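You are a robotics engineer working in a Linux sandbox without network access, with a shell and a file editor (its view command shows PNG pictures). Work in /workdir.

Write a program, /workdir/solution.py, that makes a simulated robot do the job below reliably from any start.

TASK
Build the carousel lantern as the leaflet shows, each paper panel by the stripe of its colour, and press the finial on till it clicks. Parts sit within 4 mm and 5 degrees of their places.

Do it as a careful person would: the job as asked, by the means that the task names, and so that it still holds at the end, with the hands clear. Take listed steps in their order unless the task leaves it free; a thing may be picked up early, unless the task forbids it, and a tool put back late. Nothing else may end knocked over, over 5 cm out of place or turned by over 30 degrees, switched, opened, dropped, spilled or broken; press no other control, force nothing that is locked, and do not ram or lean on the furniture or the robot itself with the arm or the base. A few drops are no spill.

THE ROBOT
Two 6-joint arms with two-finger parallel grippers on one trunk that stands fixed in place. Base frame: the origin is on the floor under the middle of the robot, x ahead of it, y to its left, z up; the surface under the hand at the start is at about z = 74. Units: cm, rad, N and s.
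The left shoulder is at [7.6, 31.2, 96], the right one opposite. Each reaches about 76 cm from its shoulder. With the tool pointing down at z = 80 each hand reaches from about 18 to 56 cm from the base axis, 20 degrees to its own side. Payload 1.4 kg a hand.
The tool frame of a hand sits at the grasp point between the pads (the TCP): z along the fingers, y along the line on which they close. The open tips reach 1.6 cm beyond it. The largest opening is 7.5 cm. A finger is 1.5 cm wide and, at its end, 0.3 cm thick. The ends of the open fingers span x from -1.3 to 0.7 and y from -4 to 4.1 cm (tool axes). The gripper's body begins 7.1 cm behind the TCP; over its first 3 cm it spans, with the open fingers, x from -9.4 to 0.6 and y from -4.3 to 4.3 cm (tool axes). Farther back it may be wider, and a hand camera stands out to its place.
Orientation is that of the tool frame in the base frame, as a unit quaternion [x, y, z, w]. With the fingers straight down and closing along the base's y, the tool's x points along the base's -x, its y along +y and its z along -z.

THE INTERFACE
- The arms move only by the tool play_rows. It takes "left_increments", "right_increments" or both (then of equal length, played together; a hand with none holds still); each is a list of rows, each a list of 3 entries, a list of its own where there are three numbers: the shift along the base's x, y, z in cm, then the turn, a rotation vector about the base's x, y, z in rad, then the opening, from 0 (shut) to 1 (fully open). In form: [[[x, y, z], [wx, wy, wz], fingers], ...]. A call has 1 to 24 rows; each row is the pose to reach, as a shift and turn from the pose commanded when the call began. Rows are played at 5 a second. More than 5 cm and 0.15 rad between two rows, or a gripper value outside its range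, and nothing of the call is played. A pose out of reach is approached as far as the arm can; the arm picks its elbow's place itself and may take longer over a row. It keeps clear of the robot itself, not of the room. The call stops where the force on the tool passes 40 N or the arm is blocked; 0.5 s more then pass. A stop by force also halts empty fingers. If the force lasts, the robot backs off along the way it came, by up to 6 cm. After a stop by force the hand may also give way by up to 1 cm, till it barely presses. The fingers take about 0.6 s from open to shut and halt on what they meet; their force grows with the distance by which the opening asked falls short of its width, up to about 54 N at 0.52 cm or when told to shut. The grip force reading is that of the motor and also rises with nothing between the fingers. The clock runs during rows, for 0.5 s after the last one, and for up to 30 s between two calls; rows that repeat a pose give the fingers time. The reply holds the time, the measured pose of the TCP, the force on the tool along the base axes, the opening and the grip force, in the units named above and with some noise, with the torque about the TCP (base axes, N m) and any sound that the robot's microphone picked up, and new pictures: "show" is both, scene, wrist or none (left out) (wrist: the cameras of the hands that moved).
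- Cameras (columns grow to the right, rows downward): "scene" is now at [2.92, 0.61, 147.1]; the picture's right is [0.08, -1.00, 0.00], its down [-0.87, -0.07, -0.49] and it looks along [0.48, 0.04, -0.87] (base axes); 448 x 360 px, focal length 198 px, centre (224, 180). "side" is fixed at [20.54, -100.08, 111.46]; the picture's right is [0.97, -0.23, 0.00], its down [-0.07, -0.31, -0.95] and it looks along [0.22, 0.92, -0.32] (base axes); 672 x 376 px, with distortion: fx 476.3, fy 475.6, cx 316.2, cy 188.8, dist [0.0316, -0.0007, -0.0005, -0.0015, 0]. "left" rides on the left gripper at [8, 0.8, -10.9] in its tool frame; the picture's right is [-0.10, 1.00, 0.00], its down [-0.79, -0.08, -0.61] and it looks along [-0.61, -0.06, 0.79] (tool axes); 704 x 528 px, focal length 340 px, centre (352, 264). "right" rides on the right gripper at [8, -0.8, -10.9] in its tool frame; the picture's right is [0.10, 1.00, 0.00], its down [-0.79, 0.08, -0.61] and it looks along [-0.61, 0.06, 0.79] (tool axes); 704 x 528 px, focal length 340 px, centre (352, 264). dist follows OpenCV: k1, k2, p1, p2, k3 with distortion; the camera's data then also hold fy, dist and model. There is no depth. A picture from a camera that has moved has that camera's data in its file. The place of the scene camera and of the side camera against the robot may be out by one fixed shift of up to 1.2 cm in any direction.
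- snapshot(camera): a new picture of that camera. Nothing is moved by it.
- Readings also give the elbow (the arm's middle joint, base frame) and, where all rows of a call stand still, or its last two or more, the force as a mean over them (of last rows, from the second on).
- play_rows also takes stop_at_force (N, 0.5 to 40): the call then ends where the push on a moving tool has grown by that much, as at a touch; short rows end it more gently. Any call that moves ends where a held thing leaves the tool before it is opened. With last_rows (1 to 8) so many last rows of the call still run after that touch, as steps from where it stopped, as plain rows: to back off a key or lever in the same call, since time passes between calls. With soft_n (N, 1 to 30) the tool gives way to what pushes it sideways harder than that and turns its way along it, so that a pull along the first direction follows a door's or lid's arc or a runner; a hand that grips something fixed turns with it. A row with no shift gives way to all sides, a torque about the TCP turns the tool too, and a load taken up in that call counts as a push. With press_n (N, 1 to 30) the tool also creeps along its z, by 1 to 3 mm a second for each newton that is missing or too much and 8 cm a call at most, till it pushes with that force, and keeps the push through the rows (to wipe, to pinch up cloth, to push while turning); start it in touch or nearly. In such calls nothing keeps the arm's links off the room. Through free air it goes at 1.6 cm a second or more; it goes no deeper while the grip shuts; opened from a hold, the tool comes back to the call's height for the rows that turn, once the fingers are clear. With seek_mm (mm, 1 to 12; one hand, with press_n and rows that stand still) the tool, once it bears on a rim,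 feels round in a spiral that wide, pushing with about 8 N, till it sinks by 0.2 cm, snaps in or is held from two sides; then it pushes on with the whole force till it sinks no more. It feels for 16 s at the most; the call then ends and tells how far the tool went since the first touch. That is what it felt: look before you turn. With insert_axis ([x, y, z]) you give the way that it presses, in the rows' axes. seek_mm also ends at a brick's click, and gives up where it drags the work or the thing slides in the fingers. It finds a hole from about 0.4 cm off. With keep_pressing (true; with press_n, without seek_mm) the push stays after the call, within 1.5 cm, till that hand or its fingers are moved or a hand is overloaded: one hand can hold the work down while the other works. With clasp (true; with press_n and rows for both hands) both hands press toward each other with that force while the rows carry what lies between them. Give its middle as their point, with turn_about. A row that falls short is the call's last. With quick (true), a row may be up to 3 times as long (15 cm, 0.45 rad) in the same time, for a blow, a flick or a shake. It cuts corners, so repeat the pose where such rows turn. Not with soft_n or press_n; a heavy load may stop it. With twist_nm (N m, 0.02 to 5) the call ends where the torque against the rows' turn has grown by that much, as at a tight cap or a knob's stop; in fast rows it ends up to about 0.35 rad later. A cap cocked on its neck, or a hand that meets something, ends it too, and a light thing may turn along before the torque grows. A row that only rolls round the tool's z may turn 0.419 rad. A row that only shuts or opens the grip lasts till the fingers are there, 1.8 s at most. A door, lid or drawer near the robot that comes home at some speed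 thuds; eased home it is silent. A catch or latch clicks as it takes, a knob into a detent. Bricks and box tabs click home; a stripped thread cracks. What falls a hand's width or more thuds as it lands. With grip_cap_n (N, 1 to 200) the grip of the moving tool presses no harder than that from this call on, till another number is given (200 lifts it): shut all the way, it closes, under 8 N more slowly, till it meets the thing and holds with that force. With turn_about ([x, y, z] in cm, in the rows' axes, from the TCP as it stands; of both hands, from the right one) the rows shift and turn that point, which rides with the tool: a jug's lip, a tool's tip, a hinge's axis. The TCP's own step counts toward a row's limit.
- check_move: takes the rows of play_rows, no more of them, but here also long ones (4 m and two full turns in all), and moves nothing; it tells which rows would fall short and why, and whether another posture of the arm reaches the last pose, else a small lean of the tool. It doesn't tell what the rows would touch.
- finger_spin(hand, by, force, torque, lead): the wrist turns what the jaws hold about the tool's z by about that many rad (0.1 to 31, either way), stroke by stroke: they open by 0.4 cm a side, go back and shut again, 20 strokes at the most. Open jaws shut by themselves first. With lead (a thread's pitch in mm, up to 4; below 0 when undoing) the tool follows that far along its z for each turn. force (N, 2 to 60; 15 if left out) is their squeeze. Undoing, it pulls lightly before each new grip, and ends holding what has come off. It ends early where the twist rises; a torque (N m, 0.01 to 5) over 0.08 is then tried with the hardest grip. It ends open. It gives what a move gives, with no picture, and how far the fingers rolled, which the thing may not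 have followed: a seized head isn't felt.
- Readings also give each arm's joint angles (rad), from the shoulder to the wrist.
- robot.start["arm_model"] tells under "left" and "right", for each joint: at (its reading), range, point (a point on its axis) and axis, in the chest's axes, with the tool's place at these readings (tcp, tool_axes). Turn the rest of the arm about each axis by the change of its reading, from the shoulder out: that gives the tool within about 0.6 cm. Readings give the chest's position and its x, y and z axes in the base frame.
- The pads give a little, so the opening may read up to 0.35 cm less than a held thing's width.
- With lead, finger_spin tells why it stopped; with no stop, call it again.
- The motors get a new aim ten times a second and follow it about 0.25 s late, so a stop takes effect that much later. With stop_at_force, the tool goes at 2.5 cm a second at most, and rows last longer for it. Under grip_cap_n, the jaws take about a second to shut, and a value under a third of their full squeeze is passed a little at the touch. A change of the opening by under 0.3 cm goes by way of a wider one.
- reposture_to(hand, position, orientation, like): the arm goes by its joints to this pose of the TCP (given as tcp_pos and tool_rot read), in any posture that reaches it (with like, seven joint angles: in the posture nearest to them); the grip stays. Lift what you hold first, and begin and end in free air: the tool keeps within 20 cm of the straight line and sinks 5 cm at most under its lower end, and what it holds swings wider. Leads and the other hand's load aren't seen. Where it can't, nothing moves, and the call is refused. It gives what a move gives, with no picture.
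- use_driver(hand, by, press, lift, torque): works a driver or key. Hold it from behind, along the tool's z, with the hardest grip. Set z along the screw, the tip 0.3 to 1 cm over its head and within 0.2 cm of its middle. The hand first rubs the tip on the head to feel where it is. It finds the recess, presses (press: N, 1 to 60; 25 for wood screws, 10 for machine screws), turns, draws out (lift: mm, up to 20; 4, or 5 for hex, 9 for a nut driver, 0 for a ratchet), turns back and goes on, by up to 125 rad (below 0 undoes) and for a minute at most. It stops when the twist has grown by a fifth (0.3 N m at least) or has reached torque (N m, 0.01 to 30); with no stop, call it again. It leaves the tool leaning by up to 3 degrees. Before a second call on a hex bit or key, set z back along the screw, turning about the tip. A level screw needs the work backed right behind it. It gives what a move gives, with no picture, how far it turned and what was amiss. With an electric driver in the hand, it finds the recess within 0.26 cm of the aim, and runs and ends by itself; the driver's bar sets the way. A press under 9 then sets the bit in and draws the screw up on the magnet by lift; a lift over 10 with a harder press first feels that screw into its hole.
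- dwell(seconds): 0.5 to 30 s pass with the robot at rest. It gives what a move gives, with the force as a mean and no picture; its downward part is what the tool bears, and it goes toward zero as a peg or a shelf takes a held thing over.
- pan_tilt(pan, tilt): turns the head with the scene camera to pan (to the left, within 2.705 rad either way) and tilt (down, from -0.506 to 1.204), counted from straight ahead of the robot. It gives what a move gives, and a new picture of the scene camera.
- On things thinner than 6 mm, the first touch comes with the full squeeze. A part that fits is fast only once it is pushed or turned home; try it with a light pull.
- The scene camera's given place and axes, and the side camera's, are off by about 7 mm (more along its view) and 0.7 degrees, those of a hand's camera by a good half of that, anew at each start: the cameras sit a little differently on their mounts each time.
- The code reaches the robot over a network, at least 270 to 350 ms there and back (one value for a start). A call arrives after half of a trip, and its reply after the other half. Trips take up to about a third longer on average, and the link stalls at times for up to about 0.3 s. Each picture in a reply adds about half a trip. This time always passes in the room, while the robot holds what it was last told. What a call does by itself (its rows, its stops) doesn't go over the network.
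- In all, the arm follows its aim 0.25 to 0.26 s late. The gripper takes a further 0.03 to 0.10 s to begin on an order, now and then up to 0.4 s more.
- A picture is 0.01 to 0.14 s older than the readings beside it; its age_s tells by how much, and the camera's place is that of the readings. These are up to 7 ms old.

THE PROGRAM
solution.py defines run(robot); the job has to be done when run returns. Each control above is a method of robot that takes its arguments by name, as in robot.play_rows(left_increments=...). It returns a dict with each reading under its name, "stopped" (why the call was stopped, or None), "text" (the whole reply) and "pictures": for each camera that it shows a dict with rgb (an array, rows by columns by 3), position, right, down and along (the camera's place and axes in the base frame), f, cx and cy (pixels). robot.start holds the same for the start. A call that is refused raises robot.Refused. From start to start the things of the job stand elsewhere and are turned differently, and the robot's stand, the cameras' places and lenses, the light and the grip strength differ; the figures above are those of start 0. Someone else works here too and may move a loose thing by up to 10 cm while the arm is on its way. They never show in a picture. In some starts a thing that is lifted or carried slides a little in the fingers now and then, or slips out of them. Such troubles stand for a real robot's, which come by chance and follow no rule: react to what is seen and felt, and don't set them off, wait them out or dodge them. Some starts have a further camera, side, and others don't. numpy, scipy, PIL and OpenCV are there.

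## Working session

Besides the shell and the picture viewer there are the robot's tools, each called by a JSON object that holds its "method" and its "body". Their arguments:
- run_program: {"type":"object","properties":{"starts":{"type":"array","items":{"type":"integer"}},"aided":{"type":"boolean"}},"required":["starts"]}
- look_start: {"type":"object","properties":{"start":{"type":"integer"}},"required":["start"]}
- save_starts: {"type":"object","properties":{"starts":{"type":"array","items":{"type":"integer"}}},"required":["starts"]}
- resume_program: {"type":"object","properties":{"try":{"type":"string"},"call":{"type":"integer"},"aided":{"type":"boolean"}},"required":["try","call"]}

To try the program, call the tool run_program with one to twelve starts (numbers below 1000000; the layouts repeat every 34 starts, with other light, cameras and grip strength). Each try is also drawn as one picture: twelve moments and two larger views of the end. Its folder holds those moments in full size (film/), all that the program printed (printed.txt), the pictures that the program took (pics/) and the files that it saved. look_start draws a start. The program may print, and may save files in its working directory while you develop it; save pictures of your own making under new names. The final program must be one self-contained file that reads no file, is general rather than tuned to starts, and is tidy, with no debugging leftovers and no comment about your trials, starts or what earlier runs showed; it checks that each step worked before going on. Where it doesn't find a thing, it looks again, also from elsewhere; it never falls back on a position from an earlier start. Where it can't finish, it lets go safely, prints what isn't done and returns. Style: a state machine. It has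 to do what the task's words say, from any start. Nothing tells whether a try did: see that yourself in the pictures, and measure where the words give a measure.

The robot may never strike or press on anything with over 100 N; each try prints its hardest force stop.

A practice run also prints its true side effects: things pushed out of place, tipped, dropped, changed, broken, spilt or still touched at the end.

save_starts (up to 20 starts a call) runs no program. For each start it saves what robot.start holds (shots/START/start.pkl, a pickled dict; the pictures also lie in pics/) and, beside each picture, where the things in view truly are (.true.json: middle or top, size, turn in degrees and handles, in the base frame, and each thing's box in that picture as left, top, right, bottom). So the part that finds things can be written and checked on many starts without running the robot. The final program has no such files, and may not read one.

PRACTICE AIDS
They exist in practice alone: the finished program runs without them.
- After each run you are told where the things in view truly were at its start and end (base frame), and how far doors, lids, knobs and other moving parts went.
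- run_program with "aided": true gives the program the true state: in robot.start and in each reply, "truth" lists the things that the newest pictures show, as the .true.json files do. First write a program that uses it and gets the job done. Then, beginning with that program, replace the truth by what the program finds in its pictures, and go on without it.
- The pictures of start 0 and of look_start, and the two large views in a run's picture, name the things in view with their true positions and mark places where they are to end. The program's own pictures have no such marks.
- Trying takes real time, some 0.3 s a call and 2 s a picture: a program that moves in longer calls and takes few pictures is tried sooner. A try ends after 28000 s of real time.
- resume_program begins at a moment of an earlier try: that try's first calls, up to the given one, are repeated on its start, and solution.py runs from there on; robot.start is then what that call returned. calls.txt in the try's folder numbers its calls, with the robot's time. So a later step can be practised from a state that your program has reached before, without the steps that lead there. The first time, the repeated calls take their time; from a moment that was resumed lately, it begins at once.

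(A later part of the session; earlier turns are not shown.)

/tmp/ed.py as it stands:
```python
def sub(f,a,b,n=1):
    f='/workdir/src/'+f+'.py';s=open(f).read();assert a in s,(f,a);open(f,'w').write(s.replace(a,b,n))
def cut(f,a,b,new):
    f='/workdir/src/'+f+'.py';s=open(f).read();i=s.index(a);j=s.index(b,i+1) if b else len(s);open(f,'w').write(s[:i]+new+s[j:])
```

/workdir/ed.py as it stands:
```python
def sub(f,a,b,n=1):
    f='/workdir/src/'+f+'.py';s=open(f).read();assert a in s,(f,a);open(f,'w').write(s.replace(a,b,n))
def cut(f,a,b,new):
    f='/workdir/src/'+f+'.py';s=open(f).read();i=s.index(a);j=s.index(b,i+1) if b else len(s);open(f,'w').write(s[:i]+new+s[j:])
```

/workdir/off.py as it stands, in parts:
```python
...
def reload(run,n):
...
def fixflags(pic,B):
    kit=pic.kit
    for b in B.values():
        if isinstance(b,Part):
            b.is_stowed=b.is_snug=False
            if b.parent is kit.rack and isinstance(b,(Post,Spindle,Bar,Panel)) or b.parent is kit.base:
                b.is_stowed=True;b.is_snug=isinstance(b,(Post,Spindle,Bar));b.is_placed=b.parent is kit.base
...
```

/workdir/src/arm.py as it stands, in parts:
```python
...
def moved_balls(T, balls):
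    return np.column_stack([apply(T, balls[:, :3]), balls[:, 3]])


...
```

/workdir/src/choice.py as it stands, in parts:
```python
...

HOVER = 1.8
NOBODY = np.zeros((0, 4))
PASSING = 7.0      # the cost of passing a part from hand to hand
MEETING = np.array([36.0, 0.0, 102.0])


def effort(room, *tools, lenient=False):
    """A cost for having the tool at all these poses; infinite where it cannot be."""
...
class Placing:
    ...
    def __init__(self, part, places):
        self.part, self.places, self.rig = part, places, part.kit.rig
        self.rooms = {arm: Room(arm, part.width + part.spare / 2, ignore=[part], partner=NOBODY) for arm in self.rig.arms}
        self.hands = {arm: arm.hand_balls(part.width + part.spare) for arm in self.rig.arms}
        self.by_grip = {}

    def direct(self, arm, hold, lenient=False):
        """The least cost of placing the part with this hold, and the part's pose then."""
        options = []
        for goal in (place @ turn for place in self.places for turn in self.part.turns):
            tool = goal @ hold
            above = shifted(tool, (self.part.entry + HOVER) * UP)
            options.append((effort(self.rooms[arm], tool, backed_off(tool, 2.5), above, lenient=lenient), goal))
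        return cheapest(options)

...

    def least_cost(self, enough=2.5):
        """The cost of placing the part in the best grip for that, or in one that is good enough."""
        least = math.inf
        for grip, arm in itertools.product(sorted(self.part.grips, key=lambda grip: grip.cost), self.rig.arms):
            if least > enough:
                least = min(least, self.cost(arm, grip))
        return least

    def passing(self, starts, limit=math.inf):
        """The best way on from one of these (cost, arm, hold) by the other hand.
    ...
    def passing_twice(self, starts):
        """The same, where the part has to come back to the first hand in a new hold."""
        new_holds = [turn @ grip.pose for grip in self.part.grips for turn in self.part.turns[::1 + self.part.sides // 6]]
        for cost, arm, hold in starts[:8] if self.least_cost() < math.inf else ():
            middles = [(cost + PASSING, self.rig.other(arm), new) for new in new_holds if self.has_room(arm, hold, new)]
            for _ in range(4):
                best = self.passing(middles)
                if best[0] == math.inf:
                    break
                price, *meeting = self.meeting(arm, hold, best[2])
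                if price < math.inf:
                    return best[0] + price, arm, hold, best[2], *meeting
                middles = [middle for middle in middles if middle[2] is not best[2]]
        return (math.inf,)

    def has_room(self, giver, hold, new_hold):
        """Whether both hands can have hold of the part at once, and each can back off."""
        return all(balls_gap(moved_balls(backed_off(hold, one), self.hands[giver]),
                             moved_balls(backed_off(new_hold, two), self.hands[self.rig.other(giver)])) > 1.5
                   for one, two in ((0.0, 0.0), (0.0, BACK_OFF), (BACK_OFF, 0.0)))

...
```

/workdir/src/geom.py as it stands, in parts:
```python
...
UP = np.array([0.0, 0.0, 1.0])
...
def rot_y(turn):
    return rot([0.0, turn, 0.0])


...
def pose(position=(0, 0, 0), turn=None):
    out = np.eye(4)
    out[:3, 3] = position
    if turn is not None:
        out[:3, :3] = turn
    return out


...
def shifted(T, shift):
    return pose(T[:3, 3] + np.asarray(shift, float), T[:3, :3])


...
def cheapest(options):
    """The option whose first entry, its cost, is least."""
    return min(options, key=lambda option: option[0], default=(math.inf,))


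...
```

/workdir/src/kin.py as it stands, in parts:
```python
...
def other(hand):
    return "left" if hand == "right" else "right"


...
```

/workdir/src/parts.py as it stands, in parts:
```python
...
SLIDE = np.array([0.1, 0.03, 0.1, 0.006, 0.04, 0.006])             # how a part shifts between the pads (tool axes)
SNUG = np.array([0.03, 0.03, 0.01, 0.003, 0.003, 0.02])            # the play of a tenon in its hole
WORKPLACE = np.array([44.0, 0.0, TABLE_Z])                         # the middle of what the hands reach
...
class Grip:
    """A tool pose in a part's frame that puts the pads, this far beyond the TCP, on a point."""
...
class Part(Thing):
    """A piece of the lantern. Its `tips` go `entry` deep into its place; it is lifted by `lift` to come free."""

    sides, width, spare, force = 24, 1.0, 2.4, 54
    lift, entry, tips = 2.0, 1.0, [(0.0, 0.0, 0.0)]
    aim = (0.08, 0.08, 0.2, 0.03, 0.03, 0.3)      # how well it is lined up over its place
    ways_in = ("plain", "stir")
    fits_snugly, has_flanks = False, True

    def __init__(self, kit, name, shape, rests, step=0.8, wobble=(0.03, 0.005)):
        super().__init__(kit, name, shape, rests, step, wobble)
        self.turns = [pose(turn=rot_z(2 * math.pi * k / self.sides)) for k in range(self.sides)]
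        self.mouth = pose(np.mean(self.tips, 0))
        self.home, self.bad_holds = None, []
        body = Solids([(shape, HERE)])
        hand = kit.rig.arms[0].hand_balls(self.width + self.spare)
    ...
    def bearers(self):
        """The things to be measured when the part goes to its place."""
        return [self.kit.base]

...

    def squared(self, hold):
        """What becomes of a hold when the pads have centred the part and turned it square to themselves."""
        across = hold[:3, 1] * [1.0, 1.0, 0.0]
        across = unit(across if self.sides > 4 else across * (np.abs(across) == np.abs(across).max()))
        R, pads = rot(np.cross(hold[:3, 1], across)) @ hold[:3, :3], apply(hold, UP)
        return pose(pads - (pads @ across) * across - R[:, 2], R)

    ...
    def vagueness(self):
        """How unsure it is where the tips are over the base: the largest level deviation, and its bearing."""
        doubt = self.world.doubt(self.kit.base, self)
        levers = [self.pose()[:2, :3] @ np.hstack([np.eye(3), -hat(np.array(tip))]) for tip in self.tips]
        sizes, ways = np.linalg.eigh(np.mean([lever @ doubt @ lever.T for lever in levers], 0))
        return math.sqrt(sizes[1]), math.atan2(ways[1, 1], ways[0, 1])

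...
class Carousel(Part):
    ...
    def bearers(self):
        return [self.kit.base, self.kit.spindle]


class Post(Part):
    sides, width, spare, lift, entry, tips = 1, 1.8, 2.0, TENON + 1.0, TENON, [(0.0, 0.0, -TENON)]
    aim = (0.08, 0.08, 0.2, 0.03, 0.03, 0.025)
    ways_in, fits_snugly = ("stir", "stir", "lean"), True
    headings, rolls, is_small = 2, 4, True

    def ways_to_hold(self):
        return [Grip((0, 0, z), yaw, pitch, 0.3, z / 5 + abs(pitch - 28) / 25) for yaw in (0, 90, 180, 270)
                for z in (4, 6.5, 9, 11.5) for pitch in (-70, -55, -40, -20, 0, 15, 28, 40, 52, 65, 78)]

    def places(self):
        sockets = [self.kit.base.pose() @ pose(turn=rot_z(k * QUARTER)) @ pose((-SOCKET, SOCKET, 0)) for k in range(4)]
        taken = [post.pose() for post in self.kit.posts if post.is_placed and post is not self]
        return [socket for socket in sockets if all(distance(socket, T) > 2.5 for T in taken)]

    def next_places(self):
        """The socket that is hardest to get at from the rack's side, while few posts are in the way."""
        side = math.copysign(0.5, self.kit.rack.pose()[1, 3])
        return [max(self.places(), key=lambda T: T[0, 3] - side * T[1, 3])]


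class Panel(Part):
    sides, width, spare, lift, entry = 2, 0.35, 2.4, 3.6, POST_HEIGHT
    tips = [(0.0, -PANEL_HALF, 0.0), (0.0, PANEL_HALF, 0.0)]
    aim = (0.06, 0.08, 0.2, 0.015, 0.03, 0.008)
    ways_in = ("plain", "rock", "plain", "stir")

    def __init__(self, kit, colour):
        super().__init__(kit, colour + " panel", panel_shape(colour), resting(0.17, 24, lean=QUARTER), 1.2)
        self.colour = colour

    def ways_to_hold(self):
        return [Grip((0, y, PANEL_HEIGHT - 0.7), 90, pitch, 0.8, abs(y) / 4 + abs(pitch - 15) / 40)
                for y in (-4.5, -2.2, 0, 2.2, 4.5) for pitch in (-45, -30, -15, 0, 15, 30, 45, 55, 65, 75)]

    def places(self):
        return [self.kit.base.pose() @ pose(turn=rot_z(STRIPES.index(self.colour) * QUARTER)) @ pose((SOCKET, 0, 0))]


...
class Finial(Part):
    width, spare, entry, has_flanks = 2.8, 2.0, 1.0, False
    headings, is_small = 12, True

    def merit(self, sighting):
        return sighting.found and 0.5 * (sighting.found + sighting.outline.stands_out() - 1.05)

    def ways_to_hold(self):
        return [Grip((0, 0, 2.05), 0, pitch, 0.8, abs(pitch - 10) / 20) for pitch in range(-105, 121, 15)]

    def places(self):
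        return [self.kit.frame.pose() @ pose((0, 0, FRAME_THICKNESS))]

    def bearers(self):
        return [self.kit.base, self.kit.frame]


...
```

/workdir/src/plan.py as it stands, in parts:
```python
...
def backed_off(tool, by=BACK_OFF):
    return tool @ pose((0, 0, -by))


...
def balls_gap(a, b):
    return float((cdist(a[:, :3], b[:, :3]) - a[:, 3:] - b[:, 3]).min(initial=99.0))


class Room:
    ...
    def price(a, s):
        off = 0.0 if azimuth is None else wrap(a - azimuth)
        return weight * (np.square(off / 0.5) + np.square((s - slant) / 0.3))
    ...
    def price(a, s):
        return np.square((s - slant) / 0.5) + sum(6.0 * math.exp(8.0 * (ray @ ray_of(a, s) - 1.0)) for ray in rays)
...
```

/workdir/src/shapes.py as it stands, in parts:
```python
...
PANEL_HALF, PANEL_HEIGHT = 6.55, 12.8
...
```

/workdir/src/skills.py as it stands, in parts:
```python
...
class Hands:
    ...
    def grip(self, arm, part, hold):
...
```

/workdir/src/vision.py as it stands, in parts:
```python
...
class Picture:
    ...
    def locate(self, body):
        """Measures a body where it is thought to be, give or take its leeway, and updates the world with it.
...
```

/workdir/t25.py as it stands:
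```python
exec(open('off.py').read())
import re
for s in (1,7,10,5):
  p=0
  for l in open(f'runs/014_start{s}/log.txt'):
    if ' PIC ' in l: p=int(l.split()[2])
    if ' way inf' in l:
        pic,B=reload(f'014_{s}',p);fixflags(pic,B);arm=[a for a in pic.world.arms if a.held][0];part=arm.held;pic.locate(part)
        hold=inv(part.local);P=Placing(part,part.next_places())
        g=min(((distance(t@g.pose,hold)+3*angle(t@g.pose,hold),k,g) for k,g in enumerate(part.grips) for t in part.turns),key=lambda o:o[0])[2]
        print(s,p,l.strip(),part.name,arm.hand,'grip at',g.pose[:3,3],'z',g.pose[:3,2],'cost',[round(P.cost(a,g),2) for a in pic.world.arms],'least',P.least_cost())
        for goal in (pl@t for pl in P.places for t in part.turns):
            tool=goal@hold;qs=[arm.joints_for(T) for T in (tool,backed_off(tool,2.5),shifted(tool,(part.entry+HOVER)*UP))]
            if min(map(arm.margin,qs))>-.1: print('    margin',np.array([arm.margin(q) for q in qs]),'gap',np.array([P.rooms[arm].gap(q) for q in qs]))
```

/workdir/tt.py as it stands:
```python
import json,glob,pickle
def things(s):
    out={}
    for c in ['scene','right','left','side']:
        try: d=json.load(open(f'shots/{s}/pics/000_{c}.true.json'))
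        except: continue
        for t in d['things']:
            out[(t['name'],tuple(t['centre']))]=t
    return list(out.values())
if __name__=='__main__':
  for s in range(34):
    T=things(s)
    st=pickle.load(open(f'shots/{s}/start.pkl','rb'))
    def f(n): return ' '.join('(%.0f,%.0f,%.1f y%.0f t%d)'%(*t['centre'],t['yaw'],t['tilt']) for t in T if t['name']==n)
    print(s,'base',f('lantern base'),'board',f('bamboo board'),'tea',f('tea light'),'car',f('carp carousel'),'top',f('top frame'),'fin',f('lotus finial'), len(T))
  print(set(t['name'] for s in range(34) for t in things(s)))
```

```bash
cd /workdir; export OMP_NUM_THREADS=1 OPENBLAS_NUM_THREADS=1; cat > t40.py <<'E'
exec(open('off.py').read())
import re
log=lambda *a:None
for s in sys.argv[1:]:
  p=0;first=True;out=[]
  for l in open(f'runs/014_start{s}/log.txt'):
    if ' PIC ' in l: p=int(l.split()[2])
    if '== BRING' in l: first=True
    if 'lined' in l and first:
        pic,B=reload(f'014_{s}',p);fixflags(pic,B);b=[a.held for a in pic.world.arms if a.held][0];[pic.locate(x) for x in b.bearers()+[b]];out.append([b.name[:4],10*b.vagueness()[0],''])
        first=False
    if '>> FIT' in l: out[-1][2]+=l.split()[3][0]
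  print(s,' '.join('%s %.2f %s |'%tuple(o) for o in out))
E
python t40.py 1 2 3 4 5 7 >/tmp/a & python t40.py 10 12 14 18 23 > /tmp/b; wait; cat /tmp/a /tmp/b
```

```text
1 tea  0.10 p | tea  0.39 ps | spin 0.15 s | caro 0.13 ps | post 0.23  | post 0.28 s | post 0.24 s | post 0.45 sl | post 0.10 s | post 0.15 s | gree 0.40 p | red  0.41 pr | top  0.07 p | fini 0.12 p |
2 tea  0.09 ps | tea  0.19 ps | spin 0.15 ss | caro 0.12 p | post 0.20 s | post 0.68 s | post 0.13 s | post 0.67 s | gree 0.18 p | red  0.16 prp | blue 0.47 pr | yell 0.15 p | top  0.07 ps | fini 0.12 ps |
3 tea  0.13 p | tea  0.14 p | spin 0.16 s | caro 0.12 p | post 0.12 s | post 0.20 s | post 0.15 s | post 0.15 s | gree 0.14 pr | red  0.17 p | blue 0.18 p | yell 0.17 pr | top  0.29 ps | fini 0.11 ps | fini 0.39 p | fini 0.77 p | fini 0.56 p | fini 0.65 p | fini 0.97 ps | fini 0.56 ps |
4 tea  0.12 ps | tea  0.11 ps | spin 0.14 s | caro 0.11 ps | post 0.34 slsls | post 0.12 s | post 0.10 s | post 0.18 s | gree 0.40 pr | red  0.16 pr | blue 0.44 pr | yell 0.19 pr | yell 0.21 pr | top  0.07 p | fini 0.16 ps |
5 tea  0.13 ps | tea  0.42 ps | spin 0.12 sss | caro 0.11 ps | post 0.19 sls | post 0.95 slslsl | post 0.72 s | post 0.18 s | gree 0.18 p | red  0.14 p | blue 0.20 p | yell 0.16 p | top  0.08 ps | fini 0.15 ps |
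7 tea  1.13 ps | tea  0.11 pspsps | spin 0.19 s | caro 0.11 p | post 0.72 s | post 0.77 s | post 0.55 s | post 0.16 s | red  0.36 p | blue 0.42 prps | gree 0.49 p | yell 0.15 p | yell 0.25 prpspr | yell 0.21 prpspr | yell 0.26  | yell 0.51 prpsp | yell 0.45 prp | yell 0.26  | yell 0.45 prpspr | yell 0.46 prpsp | yell 0.24 p | top  0.08 p | fini 0.13 p |
10 tea  0.11 ps | tea  0.14 psps | spin 0.11 s | caro 0.12 ps | post 0.77 slslsl | post 1.13 slslsl | post 0.73 slsl | post 0.12 s | post 0.16 s | post 0.57 s | post 0.68 s | gree 0.20 pr | red  0.15 pr | blue 0.50 p | yell 0.41 p | top  0.07 p | fini 0.12 p |
12 tea  0.11 p | tea  0.14 ps | spin 0.13 s | caro 0.12 ps | post 0.99 sl | post 0.64 s | post 0.12 s | post 0.14 s | gree 0.17 pr | red  0.15 pr | blue 0.47 pr | yell 0.19 p | yell 0.56 p | yell 0.22 p | yell 0.22 prps | top  0.09 p | fini 0.32 p |
14 spin 0.15 ss | caro 0.11 ps | post 0.49 slslsl | post 1.26 slslsl | post 1.16 slsls | post 0.13 s | post 0.17 s | post 0.17 s | gree 0.13 p | red  0.22 pr | blue 0.46 prps | blue 0.43 pr | yell 0.15 p | top  0.40 p | fini 0.13 psps |
18 tea  0.14 p | tea  0.22 p | spin 0.11 s | caro 0.10 p | post 0.15 slslsl | post 0.14 s | post 0.49 s | post 0.16 s | post 0.17 sls | gree 0.15 pr | red  0.13 p | blue 0.17 p | yell 0.44 prp | yell 0.58 p | top  0.07 p |
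23 tea  0.54 p | tea  0.12 ps | spin 0.14 s | caro 0.13 p | post 0.51 slsl | post 0.13 s | post 0.13 s | post 0.13 s | gree 0.17 p | red  0.17 pr | blue 0.16 p | top  0.28 ps |
```

```bash
cd /workdir; export OMP_NUM_THREADS=1 OPENBLAS_NUM_THREADS=1; sed -i 's/for s in (1,7,10,5):/for s in (1,7,10,18,23):/' t25.py; python t25.py | cut -c1-220 | head -60; cat t10.py; for s in 5 10 14; do grep -n "way \|held \|pick " runs/014_start$s/log.txt | grep -A12 -m1 "pick green" | cut -c1-100; done
```

```text
1 89 355 way inf 12.81 5 post 1 left grip at [-0.    -0.193  4.23 ] z [ 0.     0.643 -0.766] cost [inf, inf] least 0.0
1 254 934 way inf inf 1 blue panel left grip at [-0.     3.934 12.666] z [ 0.     0.707 -0.707] cost [0.78, inf] least 0.0
    margin [0.471 0.502 0.071] gap [0.254 2.582 3.191]
7 136 501 way inf inf 1 post 1 left grip at [-0.293  0.    11.562] z [ 0.978  0.    -0.208] cost [inf, inf] least 0.0
7 142 556 way inf 9.36 5 post 1 left grip at [-0.282  0.     4.103] z [ 0.94  -0.    -0.342] cost [inf, inf] least 0.0
10 15 137 way inf inf 1 tea light 1 right grip at [-0.311  0.     2.469] z [ 0.259  0.    -0.966] cost [inf, 0.91] least 0.9121496855719089
    margin [0.567 0.574 0.553] gap [-0.178  2.216  2.222]
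    margin [0.559 0.563 0.544] gap [-0.178  2.216  2.222]
    margin [0.547 0.549 0.533] gap [-0.178  2.216  2.222]
    margin [0.534 0.532 0.519] gap [-0.178  2.216  2.222]
    margin [0.518 0.512 0.503] gap [-0.178  2.216  2.222]
    margin [0.5   0.491 0.485] gap [-0.178  2.216  2.222]
    margin [0.482 0.468 0.466] gap [-0.178  2.216  2.222]
    margin [0.462 0.443 0.446] gap [-0.178  2.216  2.222]
    margin [0.316 0.3   0.316] gap [-0.178  2.216  2.222]
    margin [0.137 0.122 0.137] gap [-0.178  2.216  2.222]
    margin [-0.039 -0.053 -0.04 ] gap [-9. -9. -9.]
    margin [0.076 0.061 0.076] gap [-0.178  2.216  2.222]
    margin [0.257 0.241 0.257] gap [-0.178  2.216  2.222]
    margin [0.44  0.423 0.44 ] gap [-0.178  2.216  2.222]
    margin [0.506 0.494 0.491] gap [-0.178  2.216  2.222]
    margin [0.523 0.516 0.508] gap [-0.178  2.216  2.222]
    margin [0.538 0.535 0.524] gap [-0.178  2.216  2.222]
    margin [0.552 0.551 0.537] gap [-0.178  2.216  2.222]
    margin [0.562 0.565 0.548] gap [-0.178  2.216  2.222]
    margin [0.57  0.575 0.556] gap [-0.178  2.216  2.222]
    margin [0.575 0.582 0.561] gap [-0.178  2.216  2.222]
    margin [0.578 0.585 0.564] gap [-0.178  2.216  2.222]
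    margin [0.577 0.585 0.563] gap [-0.178  2.216  2.222]
    margin [0.574 0.581 0.56 ] gap [-0.178  2.216  2.222]
    margin [0.476 0.485 0.461] gap [-0.178  2.216  2.222]
    margin [0.468 0.476 0.453] gap [-0.178  2.216  2.222]
    margin [0.457 0.463 0.442] gap [-0.178  2.216  2.222]
    margin [0.444 0.446 0.428] gap [-0.178  2.216  2.222]
    margin [0.427 0.426 0.411] gap [-0.178  2.216  2.222]
    margin [0.408 0.402 0.391] gap [-0.178  2.216  2.222]
    margin [0.387 0.376 0.369] gap [-0.178  2.216  2.222]
    margin [0.364 0.347 0.346] gap [-0.178  2.216  2.222]
    margin [0.34  0.316 0.321] gap [-0.178  2.216  2.222]
    margin [0.283 0.268 0.283] gap [-0.178  2.216  2.222]
    margin [0.105 0.091 0.104] gap [-0.178  2.216  2.222]
    margin [-0.072 -0.084 -0.072] gap [-9. -9. -9.]
    margin [-0.068 -0.081 -0.068] gap [-9. -9. -9.]
    margin [0.111 0.097 0.111] gap [-0.178  2.216  2.222]
    margin [0.292 0.277 0.293] gap [-0.178  2.216  2.222]
    margin [0.38  0.362 0.362] gap [-0.178  2.216  2.222]
    margin [0.402 0.39  0.385] gap [-0.178  2.216  2.222]
    margin [0.422 0.415 0.405] gap [-0.178  2.216  2.222]
    margin [0.439 0.437 0.423] gap [-0.178  2.216  2.222]
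    margin [0.454 0.456 0.438] gap [-0.178  2.216  2.222]
    margin [0.465 0.471 0.45 ] gap [-0.178  2.216  2.222]
    margin [0.474 0.482 0.459] gap [-0.178  2.216  2.222]
    margin [0.479 0.488 0.464] gap [-0.178  2.216  2.222]
    margin [0.481 0.491 0.466] gap [-0.178  2.216  2.222]
    margin [0.48  0.49  0.465] gap [-0.178  2.216  2.222]
10 144 585 way inf 12.75 5 post 1 right grip at [-0.193  0.     4.23 ] z [ 0.643 -0.    -0.766] cost [inf, inf] least 0.0
10 354 1291 way inf 15.78 5 green panel right grip at [-0.    -2.855 12.559] z [ 0.     0.819 -0.574] cost [inf, inf] least 4.194075681193902
10 359 1320 way inf 20.03 5 green panel left grip at [-0.    -2.855 12.559] z [ 0.     0.819 -0.574] cost [inf, inf] least 4.174687186803688
10 364 1343 way inf 16.56 5 green panel right grip at [-0.    -4.9   12.793] z [ 0.     0.5   -0.866] cost [inf, inf] least 4.18630339750046
10 369 1362 way inf 21.20 5 green panel left grip at [-0.    -2.925 12.438] z [ 0.     0.906 -0.423] cost [4.19, inf] least 4.19218466095537
import tt
exec(open('off.py').read())
if sys.argv[1]=='v': del sys.argv[1]
else: log=lambda *a:None
for s in map(int,sys.argv[1:]):
    t0=time.time();rig=Rig(Stub(pickle.load(open(f'shots/{s}/start.pkl','rb'))));kit=kit_from_truth(rig,tt.things(s));w=rig.world;out=[];b0=kit.base.pose()[:2,3].round();r0=kit.rack.pose()[:2,3].round()
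    def slide(c,h,e):
        t1=time.time();G=best_slide(c,h,e)
        if G is not None:
            hd=best_handle(c,G);out.append('<%s %s by %s %s%.0f %.0fs>'%(c.name,(G[:2,3]-c.pose()[:2,3]).round(1),hd[2].name,hd[1].hand[0],hd[0],time.time()-t1));c.local=G
        else: out.append('<%.0f %.0fs>'%(h(),time.time()-t1))
        return G is not None
    while kit.next_parts():
        t1=time.time()
        for again in (0,1):
            for p in sorted(kit.next_parts(),key=lambda p:p.pose()[0,3]):
                pl=p.next_places();P=Placing(p,pl);b=P.best_pick()
                if b[0]<math.inf: break
            if b[0]<math.inf or again or not slide(kit.rack,lambda:Placing(p,pl).best_pick()[0],8.0): break
        out.append(p.name[:2]+':'+('%s%.0f%s'%(b[1].hand[0],b[0],'' if P.direct(b[1],p.squared(b[2]))[0]<9 else 'H') if b[0]<math.inf else 'NO')+('(%.0fs)'%(time.time()-t1) if time.time()-t1>3 else ''));p.parent=None;p.local=pl[0];w.attach(p,kit.base);kit.fix(p)
        if p is kit.spindle: slide(kit.base,lambda:hardest_placing(kit),5.0)
    print(s,b0,r0,' '.join(out),'%.0fs'%(time.time()-t0),flush=True)
1168: 831 pick green panel 12.50 left
1187: 850 held mm[-1.2 0.4 -0.2] deg[0.4 -2.7 0.1]
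1189: 850 way inf 10.99 5
1209: 881 held mm[5.5 0.1 3.5] deg[0.2 -2.2 0.2]
1211: 881 way inf 18.08 5
1230: 904 held mm[3.4 -2.5 -0.3] deg[-1.1 6.9 -0.5]
1232: 904 way inf 14.47 5
1250: 928 held mm[-1.9 0.3 -0.9] deg[0.0 7.0 0.2]
1252: 928 way 4.76 4.76 1
1350: 998 pick red panel 0.98 left
1367:1015 held mm[-0.4 0.1 1.8] deg[0.4 1.6 0.7]
1369:1015 way 0.52 0.52 1
1459:1085 pick blue panel 0.84 left
1503:1259 pick green panel 14.62 right
1524:1291 held mm[0.1 0.4 -0.0] deg[0.2 -0.8 0.4]
1526:1291 way inf 15.78 5
1546:1320 held mm[2.3 -0.0 -5.5] deg[-0.6 3.3 -0.3]
1548:1320 way inf 20.03 5
1567:1343 held mm[0.8 0.3 1.0] deg[0.1 -0.8 0.4]
1569:1343 way inf 16.56 5
1586:1362 held mm[1.1 0.0 -1.2] deg[-0.5 3.2 -0.2]
1588:1362 way inf 21.20 5
1610:1391 held mm[2.9 0.3 3.5] deg[0.1 0.1 0.4]
1612:1391 way inf 13.00 5
1632:1414 held mm[-4.5 1.2 -2.4] deg[-1.8 0.1 -0.7]
1634:1414 way 2.69 2.69 1
2231:1704 pick green panel 0.75 left
2248:1721 held mm[2.4 -0.2 1.0] deg[0.3 0.8 0.2]
2250:1721 way 0.00 0.00 1
2340:1783 pick red panel 25.20 left
2357:1805 held mm[0.0 -0.1 1.3] deg[0.3 -1.0 -0.0]
2359:1805 way inf 22.91 5
2377:1832 held mm[0.2 -0.3 0.8] deg[0.6 -1.0 0.7]
2379:1832 way inf 14.70 5
2401:1860 held mm[0.7 0.6 1.4] deg[-0.4 2.2 -0.2]
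2403:1860 way 5.76 5.76 1
2506:1924 pick blue panel 4.37 left
2524:1952 held mm[-1.3 -0.7 0.5] deg[0.1 0.1 0.0]
2526:1952 way 2.90 2.90 1
```

```bash
cd /workdir; grep "dragged\|  slide" runs/014_start*/log.txt | cut -c1-150 | grep dragged; ls runs/014_start7 | grep -v '^p[0-9]'; cat runs/014_start7/printed.txt | tail -5; awk '$1>2150' runs/014_start7/log.txt | grep -v "nudge\|PIC\|see " | cut -c1-150 | tail -22
```

```text
runs/014_start10/log.txt: 448 dragged base mm[18.9 -0.1 0.0] deg[0.0 -0.0 0.1] [ 9.8  0.4 -1.6]
runs/014_start10/log.txt: 452 dragged base mm[8.9 3.2 0.0] deg[0.0 -0.0 2.2] [10.9  1.6 -2. ]
runs/014_start10/log.txt: 456 dragged base mm[0.5 0.5 0.0] deg[0.0 -0.0 2.2] [ 9.8  1.2 -2.9]
runs/014_start10/log.txt:1743 dragged rack mm[8.9 2.1 -0.0] deg[-0.0 0.0 0.1] [ 6.8 -1.6 -1.9]
runs/014_start10/log.txt:1746 dragged rack mm[-1.9 0.6 -0.0] deg[-0.0 0.0 0.2] [ 6.1 -1.3  0.1]
runs/014_start10/log.txt:2006 dragged rack mm[-13.2 2.2 -0.0] deg[-0.0 0.0 0.1] [-11.7   2.5   1.9]
runs/014_start10/log.txt:2009 dragged rack mm[-1.7 0.2 -0.0] deg[-0.0 0.0 -0.2] [-11.2   2.6   0.9]
runs/014_start18/log.txt:1216 dragged rack mm[3.6 -8.1 0.0] deg[-0.0 0.0 -2.2] [ 4.5 -2.5 -4.9]
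runs/014_start18/log.txt:1219 dragged rack mm[-0.1 0.1 0.0] deg[-0.0 0.0 -2.3] [ 4.4 -2.8 -5.6]
runs/014_start18/log.txt:1963 dragged rack mm[-3.4 6.3 -0.0] deg[0.0 0.0 -0.7] [-10.4   4.9   0.5]
runs/014_start18/log.txt:1966 dragged rack mm[-1.0 1.1 -0.0] deg[0.0 0.0 -0.8] [-7.9  4.2  1.5]
runs/014_start7/log.txt:1168 dragged rack mm[13.6 1.5 -0.0] deg[-0.0 -0.0 1.0] [ 7.2 -2.4 -1.7]
runs/014_start7/log.txt:1171 dragged rack mm[-4.8 1.7 -0.0] deg[-0.0 -0.0 -0.6] [ 6.4 -2.4 -3.9]
calls.txt
film
film.png
log.txt
pics
printed.txt
solution.py
Not done: yellow panel (it has shifted since it was placed).
Not done: the rack is not back in its place.
2212 >> SEAT finial mm[0.2 -0.1 0.2] deg[-0.0 -0.3 1.0] 0.02 0.02 [6.8 1.1 3.5]
2212 == CLICK finial cpu 243.24
2212 == RELEASE finial cpu 243.24
2218 == CHECK finial cpu 243.26
2218 >> CHECK finial [True, True] mm[-0.1 0.1 0.7] deg[-0.1 -0.1 -0.0]
2218 == CHOOSE finial cpu 244.72
2218 == TIDY finial cpu 244.72
2218 find rack [41.6 12.3 74.8]
2218   path left 2 gap 4.78 from 3.96
2226 == INSPECT None cpu 246.26
2226   path left 2 gap 4.71 from 4.80
2230   path left 3 gap 2.58 from 4.71
2238   path right 2 gap 4.71 from 3.59
2242     MISS blue panel 0.33 chi 1 len 47 
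2242   path right 2 gap 3.14 from 4.71
2246 >> END green panel mm[1.1 -0.1 0.2] deg[-0.1 -0.5 -0.5]
2246 >> END red panel mm[0.5 0.5 -0.3] deg[-0.0 0.2 0.1]
2246 >> END blue panel mm[-1.2 0.3 0.6] deg[0.1 0.0 -0.0]
2246 >> END yellow panel mm[459.9 -13.8 -19.6] deg[-2.7 -3.0 -86.4]
2246 >> END top frame mm[0.3 0.2 0.3] deg[0.0 0.1 -0.1]
2246 >> END finial mm[-0.2 -0.3 0.5] deg[-0.1 -0.2 0.0]
2246 == PARK None cpu 248.87
```

```bash
cd /workdir; export OMP_NUM_THREADS=1 OPENBLAS_NUM_THREADS=1; grep -n "^def panel_shape" -A22 src/shapes.py; python - <<'E'
exec(open('/workdir/ed.py').read())
# ---- parts
sub('parts','''    """A piece of the lantern. Its `tips` go `entry` deep into its place; it is lifted by `lift` to come free."""
''','''    """A piece of the lantern. Its `tips` go `entry` deep into its place; it is lifted by `lift` to come free."""
''')
sub('parts','''    aim = (0.08, 0.08, 0.2, 0.03, 0.03, 0.3)      # how well it is lined up over its place
''','''    aim = (0.08, 0.08, 0.2, 0.03, 0.03, 0.3)      # how well it is lined up over its place
    glide = 0.3                                   # it may be let go this high, and slides home by itself
''')
sub('parts','''    def squared(self, hold):''','''    def heights(self, slack):
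        """How high over its place it is let go and is brought in; with slack (up to 1) the two are nearer together."""
        return slack * self.glide, self.entry + HOVER * (1.0 - slack / 2)

    def squared(self, hold):''')
sub('parts','''SNUG = np.array''','''HOVER = 1.8                                                        # the height over a rim at which a part arrives
SNUG = np.array''')
sub('choice','HOVER = 1.8\n','')
sub('parts','''    ways_in, fits_snugly = ("stir", "stir", "lean"), True
''','''    ways_in, fits_snugly, glide = ("stir", "stir", "lean"), True, 0.5
''')
sub('parts','''    ways_in = ("plain", "rock", "plain", "stir")
''','''    ways_in, glide = ("plain", "rock", "plain", "stir"), 1.0
''')
sub('parts','''    width, spare, entry, has_flanks = 2.8, 2.0, 1.0, False
''','''    width, spare, entry, glide, has_flanks = 2.8, 2.0, 1.0, 0.0, False
''')
sub('parts','''        return [Grip((0, y, PANEL_HEIGHT - 0.7), 90, pitch, 0.8, abs(y) / 4 + abs(pitch - 15) / 40)
                for y in (-4.5, -2.2, 0, 2.2, 4.5) for pitch in (-45, -30, -15, 0, 15, 30, 45, 55, 65, 75)]
''','''        by_top = [Grip((0, y, PANEL_HEIGHT - 0.7), 90, pitch, 0.8, abs(y) / 4 + abs(pitch - 15) / 40)
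                  for y in (-4.5, -2.2, 0, 2.2, 4.5) for pitch in (-45, -30, -15, 0, 15, 30, 45, 55, 65, 75)]
        by_side = [Grip((0, 0.7 - PANEL_HALF, z), 90, pitch, 0.8, 2.0) for z in (4, 7, 10) for pitch in (40, 60, 85, 115)]
        return by_top + by_side
''')
# ---- choice
sub('choice','''MEETING = np.array([36.0, 0.0, 102.0])
''','''MEETING = np.array([36.0, 0.0, 102.0])
SLIPS = [pose(UP + sign * np.array(shift), rot_y(sign * turn)) @ pose(-UP)      # how a hold may turn out
         for shift, turn in (((0.5, 0, 0), 0.0), ((0, 0, 0.4), 0.0), ((0, 0, 0), 0.08)) for sign in (-1, 1)]
''')
cut('choice','    def direct(self, arm, hold, lenient=False):','    def least_cost(','''    def price(self, arm, tool, slack):
        low, high = (shifted(tool, height * UP) for height in self.part.heights(slack))
        return effort(self.rooms[arm], low, backed_off(low, 2.5), high, lenient=slack > 0.0)

    def direct(self, arm, hold, slack=0.0):
        """The least cost of placing the part with this hold, and the part's pose then."""
        goals = [place @ turn for place in self.places for turn in self.part.turns]
        return cheapest([(self.price(arm, goal @ hold, slack), goal) for goal in goals])

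    def cost(self, arm, grip):
        """The same for a grip that is yet to be taken; it is dearer if a small slip would spoil it."""
        if (arm, grip) not in self.by_grip:
            hold = self.part.squared(grip.pose)
            cost, goal = self.direct(arm, hold)
            spoilt = [self.price(arm, goal @ hold @ slip, 1.0) == math.inf for slip in SLIPS if cost < math.inf]
            self.by_grip[arm, grip] = cost + 2.5 * sum(spoilt)
        return self.by_grip[arm, grip]

''')
sub('choice','''        self.by_grip = {}
''','''        self.by_grip = {}
        self.holder = part.parent if isinstance(part.parent, Arm) else None
''')
sub('choice','''            for _ in range(4):
                best = self.passing(middles)''','''            for _ in range(3 + 12 // len(starts)):
                best = self.passing(middles)''')
sub('choice','''        """Whether both hands can have hold of the part at once, and each can back off."""
        return all(balls_gap(moved_balls(backed_off(hold, one), self.hands[giver]),
                             moved_balls(backed_off(new_hold, two), self.hands[self.rig.other(giver)])) > 1.5
''','''        """Whether both hands can have hold of the part at once, and each can back off; a planned hold needs more room."""
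        need = 1.35 if giver is self.holder else 1.9
        return all(balls_gap(moved_balls(backed_off(hold, one), self.hands[giver]),
                             moved_balls(backed_off(new_hold, two), self.hands[self.rig.other(giver)])) > need
''')
E
sed -n '/^def cheapest/,/^$/p' src/geom.py
```

```text
225:def panel_shape(colour):
226-    """It faces along x; the origin is in the middle of its lower edge."""
227-    s = Shape()
228-    s.block((-0.17, -PANEL_HALF, 0), (0.17, PANEL_HALF, PANEL_HEIGHT), "bamboo")
229-    for x in (-0.17, 0.17):
230-        s.outline([(x, -5.76, 0.82), (x, 5.76, 0.82), (x, 5.76, 12.0), (x, -5.76, 12.0)], colour)
231-    s.patch([0], [-5.1, -3.9, 3.9, 5.1], [1.4, 2.6, 10.2, 11.4], colour)
232-    return s.done()
233-
234-
235-def spindle_shape():
236-    s = Shape()
237-    s.turned([(0, -TENON), (0.18, -TENON), (0.4, 0.3 - TENON), (0.4, 0), (0.8, 0), (0.8, 2.95), (0.3, 3.55), (0.3, 8.87),
238-              (0.17, SPINDLE_HEIGHT), (0, SPINDLE_HEIGHT)], "bamboo")
239-    s.patch([0], [0], np.linspace(0.5, 8.5, 8), "bamboo")
240-    return s.done()
241-
242-
243-def light_shape():
244-    s = Shape()
245-    s.turned([(0, 0.08), (1.78, 0.08), (1.78, 1.77)], "any")
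246-    s.ring(1.8, 1.77, "paper")
247-    for tone in ("white", "paper"):
def cheapest(options):
    """The option whose first entry, its cost, is least."""
    return min(options, key=lambda option: option[0], default=(math.inf,))
```

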